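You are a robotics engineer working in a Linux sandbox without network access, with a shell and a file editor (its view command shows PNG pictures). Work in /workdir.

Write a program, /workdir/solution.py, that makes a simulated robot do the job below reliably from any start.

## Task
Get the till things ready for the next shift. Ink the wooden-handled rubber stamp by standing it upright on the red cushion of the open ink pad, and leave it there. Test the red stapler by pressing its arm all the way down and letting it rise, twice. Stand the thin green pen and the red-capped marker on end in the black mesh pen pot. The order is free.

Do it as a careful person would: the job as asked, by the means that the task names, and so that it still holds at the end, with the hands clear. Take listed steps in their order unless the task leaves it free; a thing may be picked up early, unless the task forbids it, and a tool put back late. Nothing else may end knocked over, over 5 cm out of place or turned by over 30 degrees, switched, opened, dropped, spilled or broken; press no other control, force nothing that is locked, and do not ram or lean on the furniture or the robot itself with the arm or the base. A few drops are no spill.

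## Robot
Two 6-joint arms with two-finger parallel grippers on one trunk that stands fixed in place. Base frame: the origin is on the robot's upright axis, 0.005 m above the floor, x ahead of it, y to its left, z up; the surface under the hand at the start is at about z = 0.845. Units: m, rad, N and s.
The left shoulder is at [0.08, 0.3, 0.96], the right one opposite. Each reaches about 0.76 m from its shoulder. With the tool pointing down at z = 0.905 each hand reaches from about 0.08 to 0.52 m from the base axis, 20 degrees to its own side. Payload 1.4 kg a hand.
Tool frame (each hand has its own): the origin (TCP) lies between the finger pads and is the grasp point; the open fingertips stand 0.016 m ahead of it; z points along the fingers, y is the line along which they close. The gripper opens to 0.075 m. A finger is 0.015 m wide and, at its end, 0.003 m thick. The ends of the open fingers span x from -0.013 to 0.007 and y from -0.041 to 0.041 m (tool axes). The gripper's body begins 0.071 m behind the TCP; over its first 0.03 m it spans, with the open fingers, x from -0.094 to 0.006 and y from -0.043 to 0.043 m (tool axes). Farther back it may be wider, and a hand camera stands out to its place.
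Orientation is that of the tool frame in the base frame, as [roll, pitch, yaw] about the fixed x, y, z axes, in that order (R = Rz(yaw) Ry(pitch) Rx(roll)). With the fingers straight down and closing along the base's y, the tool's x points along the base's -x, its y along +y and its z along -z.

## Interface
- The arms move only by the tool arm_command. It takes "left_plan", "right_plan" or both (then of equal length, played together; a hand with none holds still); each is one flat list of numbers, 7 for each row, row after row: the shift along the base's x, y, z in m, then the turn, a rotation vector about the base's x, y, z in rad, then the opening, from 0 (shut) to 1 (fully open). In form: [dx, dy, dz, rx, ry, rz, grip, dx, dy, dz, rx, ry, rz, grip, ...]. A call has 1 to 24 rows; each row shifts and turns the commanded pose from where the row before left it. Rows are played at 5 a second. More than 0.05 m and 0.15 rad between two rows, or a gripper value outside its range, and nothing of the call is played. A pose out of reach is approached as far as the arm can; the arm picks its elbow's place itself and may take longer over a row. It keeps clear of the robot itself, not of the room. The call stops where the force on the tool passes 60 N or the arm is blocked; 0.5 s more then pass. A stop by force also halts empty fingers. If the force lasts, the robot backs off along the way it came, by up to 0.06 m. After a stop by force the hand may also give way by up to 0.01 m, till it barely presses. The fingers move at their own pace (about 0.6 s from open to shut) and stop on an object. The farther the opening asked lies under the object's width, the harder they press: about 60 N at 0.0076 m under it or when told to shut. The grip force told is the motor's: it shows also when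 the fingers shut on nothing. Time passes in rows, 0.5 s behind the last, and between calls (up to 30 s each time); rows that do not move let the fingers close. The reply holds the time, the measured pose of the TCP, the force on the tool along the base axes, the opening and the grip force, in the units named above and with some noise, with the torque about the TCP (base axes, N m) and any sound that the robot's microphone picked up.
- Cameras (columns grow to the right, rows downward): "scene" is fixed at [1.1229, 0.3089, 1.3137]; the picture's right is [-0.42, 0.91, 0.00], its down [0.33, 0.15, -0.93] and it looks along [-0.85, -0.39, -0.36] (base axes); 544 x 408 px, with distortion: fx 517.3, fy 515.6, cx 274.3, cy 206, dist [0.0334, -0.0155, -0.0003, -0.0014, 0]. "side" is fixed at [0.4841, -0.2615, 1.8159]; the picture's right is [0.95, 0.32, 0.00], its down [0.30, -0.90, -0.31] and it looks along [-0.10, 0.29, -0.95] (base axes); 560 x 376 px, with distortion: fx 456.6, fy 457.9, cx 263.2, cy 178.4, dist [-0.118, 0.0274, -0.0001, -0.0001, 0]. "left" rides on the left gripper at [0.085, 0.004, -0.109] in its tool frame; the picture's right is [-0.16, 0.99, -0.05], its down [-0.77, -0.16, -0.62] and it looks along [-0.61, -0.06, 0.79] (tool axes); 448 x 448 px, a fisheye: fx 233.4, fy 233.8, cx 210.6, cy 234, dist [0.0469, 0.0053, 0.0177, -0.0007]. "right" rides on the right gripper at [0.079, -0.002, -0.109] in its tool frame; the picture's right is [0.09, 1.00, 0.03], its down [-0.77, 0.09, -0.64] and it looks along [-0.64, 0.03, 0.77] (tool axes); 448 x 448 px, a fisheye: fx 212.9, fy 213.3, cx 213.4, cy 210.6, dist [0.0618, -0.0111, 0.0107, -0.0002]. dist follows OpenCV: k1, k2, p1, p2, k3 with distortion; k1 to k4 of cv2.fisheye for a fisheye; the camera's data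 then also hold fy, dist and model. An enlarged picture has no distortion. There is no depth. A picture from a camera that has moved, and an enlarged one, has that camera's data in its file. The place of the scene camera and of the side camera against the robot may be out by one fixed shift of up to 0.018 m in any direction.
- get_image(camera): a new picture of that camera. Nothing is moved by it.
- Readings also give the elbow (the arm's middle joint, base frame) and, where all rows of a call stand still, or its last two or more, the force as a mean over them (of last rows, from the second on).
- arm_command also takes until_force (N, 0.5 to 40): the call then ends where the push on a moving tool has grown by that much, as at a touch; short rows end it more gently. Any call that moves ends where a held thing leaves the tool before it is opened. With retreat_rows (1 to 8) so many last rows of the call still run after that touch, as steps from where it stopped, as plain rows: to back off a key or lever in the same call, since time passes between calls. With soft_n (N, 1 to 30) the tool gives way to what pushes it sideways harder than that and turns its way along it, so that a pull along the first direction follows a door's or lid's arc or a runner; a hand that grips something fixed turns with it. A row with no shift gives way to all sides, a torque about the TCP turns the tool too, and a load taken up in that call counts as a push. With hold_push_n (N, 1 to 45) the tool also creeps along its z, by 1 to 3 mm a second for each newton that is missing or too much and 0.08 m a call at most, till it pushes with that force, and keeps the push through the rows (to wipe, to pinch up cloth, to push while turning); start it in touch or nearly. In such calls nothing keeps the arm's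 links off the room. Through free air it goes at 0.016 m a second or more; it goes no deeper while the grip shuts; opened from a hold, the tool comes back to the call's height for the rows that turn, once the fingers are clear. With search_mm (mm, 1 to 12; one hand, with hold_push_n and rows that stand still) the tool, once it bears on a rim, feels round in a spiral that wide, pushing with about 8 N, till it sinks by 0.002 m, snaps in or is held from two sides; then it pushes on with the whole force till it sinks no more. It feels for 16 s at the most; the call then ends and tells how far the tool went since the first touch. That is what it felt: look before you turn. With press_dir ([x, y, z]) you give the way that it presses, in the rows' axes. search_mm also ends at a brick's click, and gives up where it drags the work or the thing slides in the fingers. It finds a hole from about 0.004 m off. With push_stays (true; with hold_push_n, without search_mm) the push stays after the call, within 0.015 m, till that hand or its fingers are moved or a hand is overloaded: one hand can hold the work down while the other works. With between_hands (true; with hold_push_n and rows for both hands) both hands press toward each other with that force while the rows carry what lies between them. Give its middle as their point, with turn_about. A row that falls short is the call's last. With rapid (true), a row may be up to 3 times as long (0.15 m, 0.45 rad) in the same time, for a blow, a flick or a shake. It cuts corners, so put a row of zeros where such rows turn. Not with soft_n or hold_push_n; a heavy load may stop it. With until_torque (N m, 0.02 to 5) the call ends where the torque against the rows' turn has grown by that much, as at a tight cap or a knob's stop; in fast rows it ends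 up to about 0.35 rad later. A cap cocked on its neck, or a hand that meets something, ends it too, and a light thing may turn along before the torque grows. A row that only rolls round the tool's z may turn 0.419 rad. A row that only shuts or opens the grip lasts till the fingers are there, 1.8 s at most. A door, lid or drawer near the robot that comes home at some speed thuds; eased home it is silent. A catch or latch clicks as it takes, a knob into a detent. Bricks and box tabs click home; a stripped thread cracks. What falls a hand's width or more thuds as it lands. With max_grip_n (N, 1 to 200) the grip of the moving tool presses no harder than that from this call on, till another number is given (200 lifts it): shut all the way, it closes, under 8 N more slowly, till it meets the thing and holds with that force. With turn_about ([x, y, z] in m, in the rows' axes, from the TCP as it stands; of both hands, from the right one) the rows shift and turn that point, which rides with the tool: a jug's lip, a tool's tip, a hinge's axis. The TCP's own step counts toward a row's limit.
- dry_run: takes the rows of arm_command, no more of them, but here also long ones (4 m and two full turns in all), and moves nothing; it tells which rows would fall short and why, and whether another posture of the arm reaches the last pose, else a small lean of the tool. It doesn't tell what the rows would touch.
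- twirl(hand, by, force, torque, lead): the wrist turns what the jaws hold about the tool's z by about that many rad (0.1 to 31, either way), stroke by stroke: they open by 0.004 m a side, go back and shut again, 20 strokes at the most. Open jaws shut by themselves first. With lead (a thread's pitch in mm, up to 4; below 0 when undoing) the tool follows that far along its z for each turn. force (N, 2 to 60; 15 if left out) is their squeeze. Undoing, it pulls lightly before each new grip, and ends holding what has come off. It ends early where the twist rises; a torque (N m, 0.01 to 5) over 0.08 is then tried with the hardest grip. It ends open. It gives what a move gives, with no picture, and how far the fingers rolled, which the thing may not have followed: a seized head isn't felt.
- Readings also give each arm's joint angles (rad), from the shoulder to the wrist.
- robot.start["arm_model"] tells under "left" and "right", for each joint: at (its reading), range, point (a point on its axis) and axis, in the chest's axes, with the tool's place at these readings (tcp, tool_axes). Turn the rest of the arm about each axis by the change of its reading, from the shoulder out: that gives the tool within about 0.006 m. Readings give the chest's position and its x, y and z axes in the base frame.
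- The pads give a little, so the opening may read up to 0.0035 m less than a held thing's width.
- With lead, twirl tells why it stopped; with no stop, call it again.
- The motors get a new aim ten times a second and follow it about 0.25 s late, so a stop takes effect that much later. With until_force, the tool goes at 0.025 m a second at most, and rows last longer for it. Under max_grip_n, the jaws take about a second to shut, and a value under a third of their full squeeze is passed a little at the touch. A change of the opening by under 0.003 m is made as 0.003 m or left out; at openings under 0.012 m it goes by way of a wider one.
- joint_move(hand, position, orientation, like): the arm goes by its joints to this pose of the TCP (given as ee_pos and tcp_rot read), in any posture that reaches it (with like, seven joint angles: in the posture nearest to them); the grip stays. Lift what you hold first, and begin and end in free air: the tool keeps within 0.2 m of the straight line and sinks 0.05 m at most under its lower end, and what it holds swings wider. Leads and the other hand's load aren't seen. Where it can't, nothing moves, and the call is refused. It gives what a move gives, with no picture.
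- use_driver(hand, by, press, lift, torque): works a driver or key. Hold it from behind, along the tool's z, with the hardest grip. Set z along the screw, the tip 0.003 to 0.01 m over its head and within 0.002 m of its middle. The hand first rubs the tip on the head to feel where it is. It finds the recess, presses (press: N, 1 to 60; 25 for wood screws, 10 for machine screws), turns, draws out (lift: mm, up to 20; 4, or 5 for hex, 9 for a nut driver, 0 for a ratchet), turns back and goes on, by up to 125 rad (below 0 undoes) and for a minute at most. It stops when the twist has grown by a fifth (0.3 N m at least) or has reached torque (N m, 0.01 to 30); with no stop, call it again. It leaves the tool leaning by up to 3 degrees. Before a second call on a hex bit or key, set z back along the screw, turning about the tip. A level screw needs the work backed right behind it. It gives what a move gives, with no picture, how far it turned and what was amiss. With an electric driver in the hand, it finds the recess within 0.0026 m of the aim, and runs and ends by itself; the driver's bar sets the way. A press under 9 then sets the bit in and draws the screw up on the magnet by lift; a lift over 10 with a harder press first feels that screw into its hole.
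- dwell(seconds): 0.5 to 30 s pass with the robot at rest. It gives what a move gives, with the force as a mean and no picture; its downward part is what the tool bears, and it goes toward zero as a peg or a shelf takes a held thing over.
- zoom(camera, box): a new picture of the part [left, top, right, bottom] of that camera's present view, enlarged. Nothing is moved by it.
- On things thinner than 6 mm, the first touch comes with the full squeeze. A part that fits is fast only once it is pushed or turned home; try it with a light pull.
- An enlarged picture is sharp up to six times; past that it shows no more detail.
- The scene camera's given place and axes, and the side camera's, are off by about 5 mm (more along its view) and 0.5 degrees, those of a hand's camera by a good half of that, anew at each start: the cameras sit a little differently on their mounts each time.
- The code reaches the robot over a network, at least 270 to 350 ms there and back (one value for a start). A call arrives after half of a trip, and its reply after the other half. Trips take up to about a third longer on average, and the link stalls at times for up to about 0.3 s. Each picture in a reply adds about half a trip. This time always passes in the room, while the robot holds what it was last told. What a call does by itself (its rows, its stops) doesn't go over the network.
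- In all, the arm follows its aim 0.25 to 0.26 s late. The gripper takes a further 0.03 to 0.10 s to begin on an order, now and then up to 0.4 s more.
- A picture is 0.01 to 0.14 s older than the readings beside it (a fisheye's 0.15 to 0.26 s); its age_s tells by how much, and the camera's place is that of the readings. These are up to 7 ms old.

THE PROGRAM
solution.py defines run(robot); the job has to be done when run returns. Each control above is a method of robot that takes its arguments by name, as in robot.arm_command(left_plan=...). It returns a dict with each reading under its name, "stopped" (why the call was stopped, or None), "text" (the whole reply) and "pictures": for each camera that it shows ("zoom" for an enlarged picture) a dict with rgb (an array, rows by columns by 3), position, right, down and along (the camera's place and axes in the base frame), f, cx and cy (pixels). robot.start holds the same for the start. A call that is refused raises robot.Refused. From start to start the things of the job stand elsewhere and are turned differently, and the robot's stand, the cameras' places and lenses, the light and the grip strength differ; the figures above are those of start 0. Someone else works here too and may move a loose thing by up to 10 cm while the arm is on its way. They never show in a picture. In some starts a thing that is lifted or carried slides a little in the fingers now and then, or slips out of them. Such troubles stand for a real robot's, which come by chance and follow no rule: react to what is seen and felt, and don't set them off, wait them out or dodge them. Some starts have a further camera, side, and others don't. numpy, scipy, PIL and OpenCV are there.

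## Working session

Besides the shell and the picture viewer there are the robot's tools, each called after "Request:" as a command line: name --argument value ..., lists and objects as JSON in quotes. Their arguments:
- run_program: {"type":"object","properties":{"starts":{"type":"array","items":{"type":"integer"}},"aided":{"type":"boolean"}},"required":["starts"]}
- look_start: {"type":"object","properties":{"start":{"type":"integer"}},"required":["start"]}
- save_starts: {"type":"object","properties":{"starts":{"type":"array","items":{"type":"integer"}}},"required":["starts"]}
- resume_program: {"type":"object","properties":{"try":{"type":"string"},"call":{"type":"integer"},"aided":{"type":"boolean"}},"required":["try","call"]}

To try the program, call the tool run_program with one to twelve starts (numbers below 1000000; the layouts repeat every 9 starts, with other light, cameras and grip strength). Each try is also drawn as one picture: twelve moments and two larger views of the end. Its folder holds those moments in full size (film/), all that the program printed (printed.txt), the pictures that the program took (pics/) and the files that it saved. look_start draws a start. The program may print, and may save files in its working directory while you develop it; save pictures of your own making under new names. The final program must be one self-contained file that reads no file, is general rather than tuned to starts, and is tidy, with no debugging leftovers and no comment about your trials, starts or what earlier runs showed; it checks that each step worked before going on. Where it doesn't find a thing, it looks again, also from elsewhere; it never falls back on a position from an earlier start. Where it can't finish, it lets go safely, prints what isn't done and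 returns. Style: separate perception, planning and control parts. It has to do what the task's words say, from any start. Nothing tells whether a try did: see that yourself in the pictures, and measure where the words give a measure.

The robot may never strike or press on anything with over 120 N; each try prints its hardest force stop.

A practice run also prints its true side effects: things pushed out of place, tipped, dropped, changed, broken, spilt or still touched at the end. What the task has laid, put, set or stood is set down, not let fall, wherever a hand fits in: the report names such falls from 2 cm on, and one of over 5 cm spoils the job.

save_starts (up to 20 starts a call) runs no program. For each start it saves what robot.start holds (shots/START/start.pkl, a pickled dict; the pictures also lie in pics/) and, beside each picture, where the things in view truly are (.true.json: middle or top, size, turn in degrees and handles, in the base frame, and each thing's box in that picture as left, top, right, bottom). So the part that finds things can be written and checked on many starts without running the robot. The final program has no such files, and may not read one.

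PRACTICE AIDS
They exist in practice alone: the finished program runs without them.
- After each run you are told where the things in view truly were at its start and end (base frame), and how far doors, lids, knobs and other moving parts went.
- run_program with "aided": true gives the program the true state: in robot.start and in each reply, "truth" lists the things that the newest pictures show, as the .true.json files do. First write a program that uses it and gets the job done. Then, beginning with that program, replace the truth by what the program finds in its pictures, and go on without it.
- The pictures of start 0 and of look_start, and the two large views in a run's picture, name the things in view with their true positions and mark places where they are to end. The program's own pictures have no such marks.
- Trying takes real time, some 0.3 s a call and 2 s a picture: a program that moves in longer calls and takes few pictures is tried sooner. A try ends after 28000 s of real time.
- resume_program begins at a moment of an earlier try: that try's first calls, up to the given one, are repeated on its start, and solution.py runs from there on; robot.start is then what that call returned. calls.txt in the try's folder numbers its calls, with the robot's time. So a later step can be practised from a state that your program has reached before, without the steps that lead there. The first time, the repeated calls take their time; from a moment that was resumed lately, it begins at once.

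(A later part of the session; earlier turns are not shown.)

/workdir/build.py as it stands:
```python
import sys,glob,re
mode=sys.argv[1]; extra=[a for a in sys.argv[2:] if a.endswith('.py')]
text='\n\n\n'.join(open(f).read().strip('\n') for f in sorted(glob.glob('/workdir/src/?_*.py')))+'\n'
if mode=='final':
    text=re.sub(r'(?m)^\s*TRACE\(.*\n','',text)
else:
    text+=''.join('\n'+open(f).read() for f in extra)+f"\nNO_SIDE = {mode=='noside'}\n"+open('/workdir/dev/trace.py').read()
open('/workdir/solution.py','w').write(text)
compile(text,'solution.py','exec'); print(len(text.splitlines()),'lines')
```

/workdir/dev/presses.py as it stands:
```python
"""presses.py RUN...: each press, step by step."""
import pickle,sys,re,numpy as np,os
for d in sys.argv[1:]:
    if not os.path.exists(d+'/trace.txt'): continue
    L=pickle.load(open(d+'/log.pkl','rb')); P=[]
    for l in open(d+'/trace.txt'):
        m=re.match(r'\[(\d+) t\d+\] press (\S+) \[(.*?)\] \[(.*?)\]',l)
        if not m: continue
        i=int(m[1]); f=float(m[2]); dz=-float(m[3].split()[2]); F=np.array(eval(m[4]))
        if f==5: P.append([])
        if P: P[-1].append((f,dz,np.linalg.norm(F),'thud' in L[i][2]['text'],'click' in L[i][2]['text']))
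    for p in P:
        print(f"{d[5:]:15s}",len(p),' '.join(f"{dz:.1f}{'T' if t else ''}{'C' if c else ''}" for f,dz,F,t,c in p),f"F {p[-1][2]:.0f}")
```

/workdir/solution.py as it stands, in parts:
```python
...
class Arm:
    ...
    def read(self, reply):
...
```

Request:
run_program --starts '[400,401,402,403,404,405,406,407,408]'

```text
start 400: the program ran to its end; ended at 493 s after 312 calls; force stops 0; side effects: none; picture: runs/034_start400/film.png
truly, at the start (base frame, m): rubber stamp middle [0.594, -0.117, 0.889], turned -110.0 degrees; ink pad top [0.529, 0.058, 0.864], turned -81.0 degrees; pen middle [0.445, -0.161, 0.855], turned -85.0 degrees; pen pot middle [0.595, -0.313, 0.9], turned -86.0 degrees; stapler arm middle [0.463, -0.038, 0.888], turned to -0.0 degrees (shut 0.0, open 9.0); marker pen middle [0.424, -0.303, 0.859], turned 5.0 degrees; stapler middle [0.461, -0.038, 0.865], turned -22.0 degrees; ink pad middle [0.565, 0.063, 0.858], turned -81.0 degrees; stapled receipt bundle middle [0.443, -0.6, 0.865], turned -129.0 degrees; front blue clip middle [0.312, -0.589, 0.905], turned to 160.0 degrees (shut 0.0, open 160.0); voucher card middle [0.734, -0.197, 0.85], turned -109.0 degrees; clear plastic box middle [0.403, -0.654, 0.891], turned -126.0 degrees; back blue clip middle [0.494, -0.719, 0.905], turned to 160.0 degrees (shut 0.0, open 160.0); place mat middle [0.804, 0.44, 0.851], its own corners [[0.67, 0.681, 0.852], [0.637, 0.24, 0.852], [0.932, 0.206, 0.852], [0.965, 0.647, 0.854]], 100% lying open; binder clip middle [0.804, -0.113, 0.858], turned -110.0 degrees
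truly, at the end (base frame, m): rubber stamp middle [0.53, 0.061, 0.903], turned -82.0 degrees; ink pad top [0.529, 0.058, 0.864], turned -81.0 degrees; pen middle [0.601, -0.313, 0.914], turned 3.0 degrees; pen pot middle [0.595, -0.313, 0.9], turned -86.0 degrees; stapler arm middle [0.463, -0.038, 0.888], turned to -0.0 degrees (shut 0.0, open 9.0); marker pen middle [0.603, -0.336, 0.923], turned 3.0 degrees; front blue clip middle [0.312, -0.589, 0.905], turned to 160.0 degrees (shut 0.0, open 160.0); stapled receipt bundle middle [0.443, -0.6, 0.865], turned -129.0 degrees; stapler middle [0.461, -0.038, 0.865], turned -22.0 degrees; clear plastic box middle [0.403, -0.654, 0.891], turned -126.0 degrees; ink pad middle [0.565, 0.063, 0.858], turned -81.0 degrees; voucher card middle [0.734, -0.197, 0.85], turned -109.0 degrees
truly, parts that move: stapler arm turns from 0 (shut) to 9 (open) degrees: -0 at the start, -0 to 9 on the way, -0 at the end; front blue clip turns from 0 (shut) to 160 (open) degrees: 160 at the start, 160 to 160 on the way, 160 at the end; back blue clip turns from 0 (shut) to 160 (open) degrees: 160 at the start, 160 to 160 on the way, 160 at the end; printer feed button slides from 0 (shut) to 3 (open) mm: -0 at the start, -0 to -0 on the way, -0 at the end; left bar cupboard door turns from 0 (shut) to 108 (open) degrees: 0 at the start, 0 to 0 on the way, 0 at the end
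[312] All done.
[312] cpu 113 calls 312 robot time 492.4

start 401: the program ran to its end; ended at 516 s after 313 calls; force stops 0; side effects: none; picture: runs/034_start401/film.png
truly, at the start (base frame, m): rubber stamp middle [0.545, 0.019, 0.888], turned -92.0 degrees; ink pad top [0.512, 0.196, 0.863], turned -91.0 degrees; pen middle [0.421, -0.075, 0.854], turned -104.0 degrees; pen pot middle [0.577, -0.184, 0.9], turned -102.0 degrees; stapler arm middle [0.41, 0.113, 0.888], turned to -0.0 degrees (shut 0.0, open 9.0); marker pen middle [0.42, -0.181, 0.858], turned 1.0 degrees; front blue clip middle [0.385, -0.416, 0.904], turned to 160.0 degrees (shut 0.0, open 160.0); ink pad middle [0.548, 0.195, 0.857], turned -91.0 degrees; stapled receipt bundle middle [0.503, -0.474, 0.864], turned -150.0 degrees; stapler middle [0.409, 0.114, 0.864], turned -44.0 degrees; clear plastic box middle [0.446, -0.51, 0.89], turned -147.0 degrees; voucher card middle [0.681, -0.148, 0.849], turned -54.0 degrees; back blue clip middle [0.507, -0.604, 0.904], turned to 160.0 degrees (shut 0.0, open 160.0); binder clip middle [0.731, 0.042, 0.858], turned -65.0 degrees; place mat middle [0.709, 0.582, 0.851], its own corners [[0.551, 0.807, 0.851], [0.566, 0.365, 0.852], [0.862, 0.363, 0.851], [0.847, 0.805, 0.853]], 100% lying open
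truly, at the end (base frame, m): rubber stamp middle [0.512, 0.198, 0.902], turned -91.0 degrees; ink pad top [0.512, 0.196, 0.863], turned -91.0 degrees; pen middle [0.598, -0.188, 0.922], turned -5.0 degrees; pen pot middle [0.577, -0.181, 0.9], turned -101.0 degrees; stapler arm middle [0.41, 0.113, 0.888], turned to -0.0 degrees (shut 0.0, open 9.0); marker pen middle [0.564, -0.182, 0.92], turned 40.0 degrees; front blue clip middle [0.385, -0.416, 0.904], turned to 160.0 degrees (shut 0.0, open 160.0); clear plastic box middle [0.446, -0.51, 0.89], turned -147.0 degrees; stapled receipt bundle middle [0.503, -0.474, 0.864], turned -150.0 degrees; ink pad middle [0.548, 0.195, 0.857], turned -91.0 degrees; stapler middle [0.409, 0.114, 0.864], turned -44.0 degrees; back blue clip middle [0.507, -0.604, 0.904], turned to 160.0 degrees (shut 0.0, open 160.0); voucher card middle [0.681, -0.148, 0.849], turned -54.0 degrees
truly, parts that move: stapler arm turns from 0 (shut) to 9 (open) degrees: -0 at the start, -0 to 9 on the way, -0 at the end; front blue clip turns from 0 (shut) to 160 (open) degrees: 160 at the start, 160 to 160 on the way, 160 at the end; back blue clip turns from 0 (shut) to 160 (open) degrees: 160 at the start, 160 to 160 on the way, 160 at the end; printer feed button slides from 0 (shut) to 3 (open) mm: -0 at the start, -0 to -0 on the way, -0 at the end
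[313] All done.
[313] cpu 114 calls 313 robot time 515.4

start 402: the program ran to its end; ended at 559 s after 366 calls; force stops 0; side effects: none; picture: runs/034_start402/film.png
truly, at the start (base frame, m): rubber stamp middle [0.677, 0.038, 0.882], turned -76.0 degrees; ink pad top [0.577, 0.198, 0.857], turned -105.0 degrees; pen middle [0.51, -0.029, 0.848], turned -106.0 degrees; pen pot middle [0.673, -0.171, 0.894], turned -80.0 degrees; stapler arm middle [0.504, 0.09, 0.886], turned to -0.0 degrees (shut 0.0, open 9.0); marker pen middle [0.515, -0.161, 0.852], turned 4.0 degrees; stapled receipt bundle middle [0.532, -0.454, 0.858], turned -91.0 degrees; front blue clip middle [0.422, -0.525, 0.898], turned to 160.0 degrees (shut 0.0, open 160.0); ink pad middle [0.612, 0.189, 0.851], turned -105.0 degrees; stapler middle [0.502, 0.09, 0.86], turned -1.0 degrees; clear plastic box middle [0.534, -0.521, 0.884], turned -88.0 degrees; back blue clip middle [0.645, -0.516, 0.898], turned to 160.0 degrees (shut 0.0, open 160.0)
truly, at the end (base frame, m): rubber stamp middle [0.581, 0.199, 0.896], turned -104.0 degrees; ink pad top [0.577, 0.198, 0.857], turned -105.0 degrees; pen middle [0.696, -0.161, 0.919], turned 17.0 degrees; pen pot middle [0.673, -0.171, 0.894], turned -80.0 degrees; stapler arm middle [0.504, 0.09, 0.886], turned to -0.0 degrees (shut 0.0, open 9.0); marker pen middle [0.658, -0.167, 0.917], turned 8.0 degrees; front blue clip middle [0.422, -0.525, 0.898], turned to 160.0 degrees (shut 0.0, open 160.0); stapled receipt bundle middle [0.532, -0.454, 0.858], turned -91.0 degrees; clear plastic box middle [0.534, -0.521, 0.884], turned -88.0 degrees; ink pad middle [0.612, 0.189, 0.851], turned -105.0 degrees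; stapler middle [0.502, 0.09, 0.86], turned -1.0 degrees; back blue clip middle [0.645, -0.516, 0.898], turned to 160.0 degrees (shut 0.0, open 160.0)
truly, parts that move: stapler arm turns from 0 (shut) to 9 (open) degrees: -0 at the start, -0 to 9 on the way, -0 at the end; front blue clip turns from 0 (shut) to 160 (open) degrees: 160 at the start, 160 to 160 on the way, 160 at the end; back blue clip turns from 0 (shut) to 160 (open) degrees: 160 at the start, 160 to 160 on the way, 160 at the end; printer feed button slides from 0 (shut) to 3 (open) mm: -0 at the start, -0 to -0 on the way, -0 at the end; left bar cupboard door turns from 0 (shut) to 108 (open) degrees: 0 at the start, 0 to 0 on the way, 0 at the end
[366] All done.
[366] cpu 117 calls 366 robot time 558.7

start 403: the program ran to its end; ended at 599 s after 361 calls; force stops 0; side effects: none; picture: runs/034_start403/film.png
truly, at the start (base frame, m): rubber stamp middle [0.665, 0.028, 0.899], turned -105.0 degrees; ink pad top [0.569, 0.185, 0.874], turned -72.0 degrees; pen middle [0.519, -0.059, 0.865], turned -92.0 degrees; pen pot middle [0.665, -0.194, 0.908], turned -81.0 degrees; stapler arm middle [0.473, 0.056, 0.9], turned to -0.0 degrees (shut 0.0, open 9.0); marker pen middle [0.526, -0.182, 0.869], turned -5.0 degrees; ink pad middle [0.604, 0.196, 0.868], turned -72.0 degrees; stapler middle [0.472, 0.055, 0.875], turned 62.0 degrees; front blue clip middle [0.524, -0.507, 0.915], turned to 160.0 degrees (shut 0.0, open 160.0); stapled receipt bundle middle [0.652, -0.479, 0.875], turned -112.0 degrees; clear plastic box middle [0.629, -0.543, 0.901], turned -109.0 degrees; back blue clip middle [0.735, -0.579, 0.915], turned to 160.0 degrees (shut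 0.0, open 160.0)
truly, at the end (base frame, m): rubber stamp middle [0.574, 0.184, 0.913], turned -72.0 degrees; ink pad top [0.569, 0.185, 0.874], turned -72.0 degrees; pen middle [0.687, -0.194, 0.93], turned 3.0 degrees; pen pot middle [0.666, -0.194, 0.908], turned -81.0 degrees; stapler arm middle [0.473, 0.056, 0.9], turned to -0.0 degrees (shut 0.0, open 9.0); marker pen middle [0.674, -0.211, 0.93], turned -62.0 degrees; front blue clip middle [0.524, -0.507, 0.915], turned to 160.0 degrees (shut 0.0, open 160.0); ink pad middle [0.604, 0.196, 0.868], turned -72.0 degrees; stapler middle [0.472, 0.055, 0.875], turned 62.0 degrees; stapled receipt bundle middle [0.652, -0.479, 0.875], turned -112.0 degrees; clear plastic box middle [0.629, -0.543, 0.901], turned -109.0 degrees
truly, parts that move: stapler arm turns from 0 (shut) to 9 (open) degrees: -0 at the start, -0 to 9 on the way, -0 at the end; front blue clip turns from 0 (shut) to 160 (open) degrees: 160 at the start, 160 to 160 on the way, 160 at the end; back blue clip turns from 0 (shut) to 160 (open) degrees: 160 at the start, 160 to 160 on the way, 160 at the end; printer feed button slides from 0 (shut) to 3 (open) mm: -0 at the start, -0 to -0 on the way, -0 at the end; left bar cupboard door turns from 0 (shut) to 108 (open) degrees: 0 at the start, 0 to 0 on the way, 0 at the end
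[189] Setback in standing the marker in the pot: the marker is no longer where it was
[281] Setback in standing the marker in the pot: stopped in row 7 (right hand): the held thing left the tool; the commanded pose is now the measured one
[361] All done.
[361] cpu 136 calls 361 robot time 599.0

start 404: the program ran to its end; ended at 657 s after 386 calls; force stops 0; side effects: none; picture: runs/034_start404/film.png
truly, at the start (base frame, m): rubber stamp middle [0.596, -0.013, 0.887], turned -101.0 degrees; ink pad top [0.551, 0.132, 0.862], turned -78.0 degrees; pen middle [0.449, -0.062, 0.853], turned -106.0 degrees; pen pot middle [0.586, -0.205, 0.899], turned -100.0 degrees; stapler arm middle [0.41, 0.058, 0.887], turned to -0.0 degrees (shut 0.0, open 9.0); marker pen middle [0.442, -0.191, 0.858], turned 1.0 degrees; stapled receipt bundle middle [0.418, -0.497, 0.864], turned -54.0 degrees; back blue clip middle [0.547, -0.48, 0.903], turned to 160.0 degrees (shut 0.0, open 160.0); stapler middle [0.409, 0.057, 0.864], turned 37.0 degrees; ink pad middle [0.586, 0.139, 0.856], turned -78.0 degrees; clear plastic box middle [0.46, -0.55, 0.889], turned -51.0 degrees; front blue clip middle [0.372, -0.62, 0.903], turned to 160.0 degrees (shut 0.0, open 160.0); voucher card middle [0.72, -0.17, 0.849], turned -80.0 degrees
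truly, at the end (base frame, m): rubber stamp middle [0.551, 0.133, 0.901], turned -76.0 degrees; ink pad top [0.551, 0.132, 0.862], turned -78.0 degrees; pen middle [0.581, -0.201, 0.914], turned 156.0 degrees; pen pot middle [0.586, -0.205, 0.899], turned -100.0 degrees; stapler arm middle [0.41, 0.058, 0.887], turned to -0.0 degrees (shut 0.0, open 9.0); marker pen middle [0.576, -0.228, 0.923], turned -42.0 degrees; stapled receipt bundle middle [0.418, -0.497, 0.864], turned -54.0 degrees; back blue clip middle [0.547, -0.48, 0.903], turned to 160.0 degrees (shut 0.0, open 160.0); clear plastic box middle [0.46, -0.55, 0.889], turned -51.0 degrees; stapler middle [0.409, 0.057, 0.864], turned 37.0 degrees; front blue clip middle [0.372, -0.62, 0.903], turned to 160.0 degrees (shut 0.0, open 160.0); ink pad middle [0.586, 0.139, 0.856], turned -78.0 degrees; voucher card middle [0.72, -0.17, 0.849], turned -80.0 degrees
truly, parts that move: stapler arm turns from 0 (shut) to 9 (open) degrees: -0 at the start, -0 to 9 on the way, -0 at the end; back blue clip turns from 0 (shut) to 160 (open) degrees: 160 at the start, 160 to 160 on the way, 160 at the end; front blue clip turns from 0 (shut) to 160 (open) degrees: 160 at the start, 160 to 160 on the way, 160 at the end; printer feed button slides from 0 (shut) to 3 (open) mm: -0 at the start, -0 to -0 on the way, -0 at the end; left bar cupboard door turns from 0 (shut) to 108 (open) degrees: 0 at the start, 0 to 0 on the way, 0 at the end
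[135] Setback in standing the pen in the pot: the pen is no longer where it was
[386] All done.
[386] cpu 144 calls 386 robot time 656.4

start 405: the program ran to its end; ended at 453 s after 306 calls; force stops 0; side effects: none; picture: runs/034_start405/film.png
truly, at the start (base frame, m): rubber stamp middle [0.62, 0.058, 0.884], turned -76.0 degrees; ink pad top [0.53, 0.216, 0.859], turned -105.0 degrees; pen middle [0.455, -0.028, 0.85], turned -82.0 degrees; pen pot middle [0.613, -0.167, 0.894], turned -99.0 degrees; stapler arm middle [0.42, 0.125, 0.889], turned to -0.0 degrees (shut 0.0, open 9.0); marker pen middle [0.447, -0.15, 0.854], turned -22.0 degrees; front blue clip middle [0.378, -0.41, 0.9], turned to 160.0 degrees (shut 0.0, open 160.0); ink pad middle [0.565, 0.207, 0.853], turned -105.0 degrees; stapler middle [0.419, 0.125, 0.862], turned -21.0 degrees; stapled receipt bundle middle [0.505, -0.442, 0.86], turned -138.0 degrees; clear plastic box middle [0.457, -0.489, 0.886], turned -135.0 degrees; back blue clip middle [0.536, -0.568, 0.9], turned to 160.0 degrees (shut 0.0, open 160.0); binder clip middle [0.735, 0.024, 0.86], turned -10.0 degrees
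truly, at the end (base frame, m): rubber stamp middle [0.535, 0.217, 0.898], turned -106.0 degrees; ink pad top [0.53, 0.216, 0.859], turned -105.0 degrees; pen middle [0.633, -0.168, 0.916], turned 4.0 degrees; pen pot middle [0.613, -0.167, 0.894], turned -99.0 degrees; stapler arm middle [0.42, 0.125, 0.889], turned to -0.0 degrees (shut 0.0, open 9.0); marker pen middle [0.614, -0.144, 0.916], turned 20.0 degrees; front blue clip middle [0.378, -0.41, 0.9], turned to 160.0 degrees (shut 0.0, open 160.0); clear plastic box middle [0.457, -0.489, 0.886], turned -135.0 degrees; stapled receipt bundle middle [0.505, -0.442, 0.86], turned -138.0 degrees; ink pad middle [0.565, 0.207, 0.853], turned -105.0 degrees; stapler middle [0.419, 0.125, 0.862], turned -21.0 degrees; back blue clip middle [0.536, -0.568, 0.9], turned to 160.0 degrees (shut 0.0, open 160.0)
truly, parts that move: stapler arm turns from 0 (shut) to 9 (open) degrees: -0 at the start, -0 to 9 on the way, -0 at the end; front blue clip turns from 0 (shut) to 160 (open) degrees: 160 at the start, 160 to 160 on the way, 160 at the end; back blue clip turns from 0 (shut) to 160 (open) degrees: 160 at the start, 160 to 160 on the way, 160 at the end; printer feed button slides from 0 (shut) to 3 (open) mm: -0 at the start, -0 to -0 on the way, -0 at the end; left bar cupboard door turns from 0 (shut) to 108 (open) degrees: 0 at the start, 0 to 0 on the way, 0 at the end
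[306] All done.
[306] cpu 102 calls 306 robot time 452.8

start 406: the program ran to its end; ended at 505 s after 308 calls; force stops 0; side effects: none; picture: runs/034_start406/film.png
truly, at the start (base frame, m): rubber stamp middle [0.652, 0.029, 0.893], turned -93.0 degrees; ink pad top [0.572, 0.156, 0.868], turned -70.0 degrees; pen middle [0.52, -0.081, 0.859], turned -97.0 degrees; pen pot middle [0.681, -0.198, 0.904], turned -97.0 degrees; stapler arm middle [0.455, 0.0, 0.896], turned to -0.0 degrees (shut 0.0, open 9.0); marker pen middle [0.501, -0.207, 0.863], turned 24.0 degrees; front blue clip middle [0.507, -0.502, 0.909], turned to 160.0 degrees (shut 0.0, open 160.0); ink pad middle [0.606, 0.168, 0.862], turned -70.0 degrees; stapled receipt bundle middle [0.633, -0.466, 0.869], turned -107.0 degrees; stapler middle [0.454, -0.002, 0.87], turned 65.0 degrees; clear plastic box middle [0.615, -0.53, 0.895], turned -104.0 degrees; back blue clip middle [0.723, -0.558, 0.909], turned to 160.0 degrees (shut 0.0, open 160.0); place mat middle [0.727, 0.596, 0.855], its own corners [[0.547, 0.805, 0.856], [0.606, 0.366, 0.857], [0.901, 0.394, 0.856], [0.842, 0.832, 0.858]], 100% lying open
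truly, at the end (base frame, m): rubber stamp middle [0.572, 0.156, 0.907], turned -70.0 degrees; ink pad top [0.572, 0.156, 0.868], turned -70.0 degrees; pen middle [0.688, -0.201, 0.919], turned 0.0 degrees; pen pot middle [0.682, -0.197, 0.904], turned -97.0 degrees; stapler arm middle [0.455, 0.0, 0.896], turned to -0.0 degrees (shut 0.0, open 9.0); marker pen middle [0.683, -0.173, 0.928], turned 6.0 degrees; front blue clip middle [0.507, -0.502, 0.909], turned to 160.0 degrees (shut 0.0, open 160.0); ink pad middle [0.606, 0.168, 0.862], turned -70.0 degrees; stapled receipt bundle middle [0.633, -0.466, 0.869], turned -107.0 degrees; clear plastic box middle [0.615, -0.53, 0.895], turned -104.0 degrees; stapler middle [0.454, -0.002, 0.87], turned 65.0 degrees
truly, parts that move: stapler arm turns from 0 (shut) to 9 (open) degrees: -0 at the start, -0 to 9 on the way, -0 at the end; front blue clip turns from 0 (shut) to 160 (open) degrees: 160 at the start, 160 to 160 on the way, 160 at the end; back blue clip turns from 0 (shut) to 160 (open) degrees: 160 at the start, 160 to 160 on the way, 160 at the end; printer feed button slides from 0 (shut) to 3 (open) mm: -0 at the start, -0 to -0 on the way, -0 at the end; left bar cupboard door turns from 0 (shut) to 108 (open) degrees: 0 at the start, 0 to 0 on the way, 0 at the end
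[308] All done.
[308] cpu 105 calls 308 robot time 504.6

start 407: the program ran to its end; ended at 548 s after 338 calls; force stops 0; side effects: none; picture: runs/034_start407/film.png
truly, at the start (base frame, m): rubber stamp middle [0.653, 0.047, 0.879], turned -83.0 degrees; ink pad top [0.556, 0.188, 0.854], turned -79.0 degrees; pen middle [0.53, -0.048, 0.845], turned -88.0 degrees; pen pot middle [0.671, -0.162, 0.889], turned -70.0 degrees; stapler arm middle [0.456, 0.092, 0.883], turned to -0.0 degrees (shut 0.0, open 9.0); marker pen middle [0.514, -0.182, 0.849], turned 12.0 degrees; front blue clip middle [0.453, -0.479, 0.895], turned to 160.0 degrees (shut 0.0, open 160.0); ink pad middle [0.591, 0.195, 0.848], turned -79.0 degrees; stapler middle [0.455, 0.092, 0.857], turned -8.0 degrees; stapled receipt bundle middle [0.584, -0.467, 0.856], turned -119.0 degrees; clear plastic box middle [0.554, -0.527, 0.881], turned -116.0 degrees; back blue clip middle [0.655, -0.575, 0.895], turned to 160.0 degrees (shut 0.0, open 160.0)
truly, at the end (base frame, m): rubber stamp middle [0.562, 0.187, 0.894], turned -79.0 degrees; ink pad top [0.556, 0.188, 0.855], turned -79.0 degrees; pen middle [0.692, -0.164, 0.911], turned -4.0 degrees; pen pot middle [0.671, -0.162, 0.889], turned -70.0 degrees; stapler arm middle [0.456, 0.092, 0.883], turned to -0.0 degrees (shut 0.0, open 9.0); marker pen middle [0.676, -0.14, 0.911], turned 58.0 degrees; front blue clip middle [0.453, -0.479, 0.895], turned to 160.0 degrees (shut 0.0, open 160.0); ink pad middle [0.591, 0.195, 0.849], turned -79.0 degrees; stapled receipt bundle middle [0.584, -0.467, 0.856], turned -119.0 degrees; stapler middle [0.455, 0.092, 0.857], turned -8.0 degrees; clear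 plastic box middle [0.554, -0.527, 0.881], turned -116.0 degrees; back blue clip middle [0.655, -0.575, 0.895], turned to 160.0 degrees (shut 0.0, open 160.0)
truly, parts that move: stapler arm turns from 0 (shut) to 9 (open) degrees: -0 at the start, -0 to 9 on the way, -0 at the end; front blue clip turns from 0 (shut) to 160 (open) degrees: 160 at the start, 160 to 160 on the way, 160 at the end; back blue clip turns from 0 (shut) to 160 (open) degrees: 160 at the start, 160 to 160 on the way, 160 at the end; printer feed button slides from 0 (shut) to 3 (open) mm: -0 at the start, -0 to -0 on the way, -0 at the end; left bar cupboard door turns from 0 (shut) to 108 (open) degrees: 0 at the start, 0 to 0 on the way, 0 at the end; right bar cupboard door turns from 0 (shut) to 108 (open) degrees: 0 at the start, 0 to 0 on the way, 0 at the end
[197] Setback in standing the marker in the pot: the marker is out of sight
[338] All done.
[338] cpu 152 calls 338 robot time 547.6

start 408: the program ran to its end; ended at 488 s after 317 calls; force stops 0; side effects: none; picture: runs/034_start408/film.png
truly, at the start (base frame, m): rubber stamp middle [0.643, 0.101, 0.88], turned -75.0 degrees; ink pad top [0.608, 0.235, 0.855], turned -106.0 degrees; pen middle [0.517, -0.031, 0.846], turned -89.0 degrees; pen pot middle [0.662, -0.148, 0.888], turned -101.0 degrees; stapler arm middle [0.484, 0.075, 0.885], turned to -0.0 degrees (shut 0.0, open 9.0); marker pen middle [0.527, -0.142, 0.85], turned -17.0 degrees; stapled receipt bundle middle [0.506, -0.436, 0.857], turned -73.0 degrees; clear plastic box middle [0.529, -0.499, 0.882], turned -70.0 degrees; front blue clip middle [0.424, -0.538, 0.896], turned to 160.0 degrees (shut 0.0, open 160.0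); ink pad middle [0.643, 0.225, 0.849], turned -106.0 degrees; stapler middle [0.483, 0.075, 0.859], turned 18.0 degrees; back blue clip middle [0.634, -0.461, 0.896], turned to 160.0 degrees (shut 0.0, open 160.0); binder clip middle [0.761, 0.059, 0.849], turned -61.0 degrees
truly, at the end (base frame, m): rubber stamp middle [0.609, 0.233, 0.894], turned -108.0 degrees; ink pad top [0.608, 0.235, 0.855], turned -106.0 degrees; pen middle [0.678, -0.145, 0.907], turned 9.0 degrees; pen pot middle [0.662, -0.148, 0.888], turned -101.0 degrees; stapler arm middle [0.484, 0.075, 0.885], turned to -0.0 degrees (shut 0.0, open 9.0); marker pen middle [0.679, -0.161, 0.909], turned -38.0 degrees; stapled receipt bundle middle [0.506, -0.436, 0.857], turned -73.0 degrees; front blue clip middle [0.424, -0.538, 0.896], turned to 160.0 degrees (shut 0.0, open 160.0); clear plastic box middle [0.529, -0.499, 0.882], turned -70.0 degrees; ink pad middle [0.643, 0.225, 0.849], turned -106.0 degrees; back blue clip middle [0.634, -0.461, 0.896], turned to 160.0 degrees (shut 0.0, open 160.0); stapler middle [0.483, 0.075, 0.859], turned 18.0 degrees
truly, parts that move: stapler arm turns from 0 (shut) to 9 (open) degrees: -0 at the start, -0 to 9 on the way, -0 at the end; front blue clip turns from 0 (shut) to 160 (open) degrees: 160 at the start, 160 to 160 on the way, 160 at the end; back blue clip turns from 0 (shut) to 160 (open) degrees: 160 at the start, 160 to 160 on the way, 160 at the end; printer feed button slides from 0 (shut) to 3 (open) mm: -0 at the start, -0 to -0 on the way, -0 at the end; left bar cupboard door turns from 0 (shut) to 108 (open) degrees: 0 at the start, 0 to 0 on the way, 0 at the end
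[18] Setback in pressing the stapler twice: the stapler is no longer where it was
[317] All done.
[317] cpu 107 calls 317 robot time 487.8
```

```bash
cd /workdir && python build.py final; python dev/presses.py runs/034_*; grep -h " ends " runs/034_*/trace.txt | awk '{print $4-$5}' | sort -g | head -5
```

```text
1904 lines
034_start400    9 0.8 1.7 4.4 8.6 12.6 17.8 24.2 28.1T 29.0 F 44
034_start400    8 3.5 5.9 9.3 13.1 17.3 25.7 30.2T 31.0 F 39
034_start401    7 5.2 8.2 14.3 19.6 24.3T 30.5 31.6 F 36
034_start401    8 3.7 7.7 12.4 17.2 22.7 27.3T 31.5 32.4 F 38
034_start402    7 1.4 4.7 10.4 17.4 22.9T 28.8 29.5 F 35
034_start402    8 0.8 2.4 7.8 15.1 20.2 25.4T 28.8 29.3 F 38
034_start403    8 4.7 9.4 14.0 19.4 24.9T 30.2 33.0 34.0 F 40
034_start403    8 1.8 5.7 13.0 20.8 24.7 29.9 31.2 32.4 F 39
034_start404    8 1.1 2.3 5.4 9.6 13.5 21.0 26.4T 27.5 F 43
034_start404    8 4.3 5.6 8.7 12.8 16.9 25.1 30.1T 31.1 F 40
034_start405    8 0.5 1.8 5.2 10.5 15.1 20.0 26.6T 28.1 F 40
034_start405    8 1.0 3.0 7.8 12.9 17.6 24.5 28.0T 28.9 F 40
034_start406    8 2.5 3.7 7.2 11.0 16.0 22.5 30.8T 33.1 F 38
034_start406    8 3.0 4.1 7.8 11.5 17.5 24.8 32.0T 33.2 F 43
034_start407    9 5.5 7.4 10.6 14.9 19.8 24.7 32.0 35.3T 36.5 F 44
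034_start407    9 5.1 6.2 9.1 13.5 18.5 24.2 30.9 34.2T 35.2 F 44
034_start408    7 0.5 1.4 7.6 13.4 18.6 27.8T 29.1 F 36
034_start408    8 1.3 2.3 6.4 12.3 18.0 25.6T 29.5 30.4 F 41
0.034
0.0402
0.0673
0.0885
0.09
```

```bash
cd /workdir && ls && wc -l solution.py && cp solution.py /tmp/sol_before.py && python build.py final && cmp solution.py /tmp/sol_before.py && echo same && python -c "import ast;ast.parse(open('solution.py').read())" && grep -n "TRACE\|open(\|truth\|pickle" solution.py | head
```

```text
build.py
dev
log.pkl
pics
runs
shots
solution.py
src
start0
trace.txt
1904 solution.py
1904 lines
same
```

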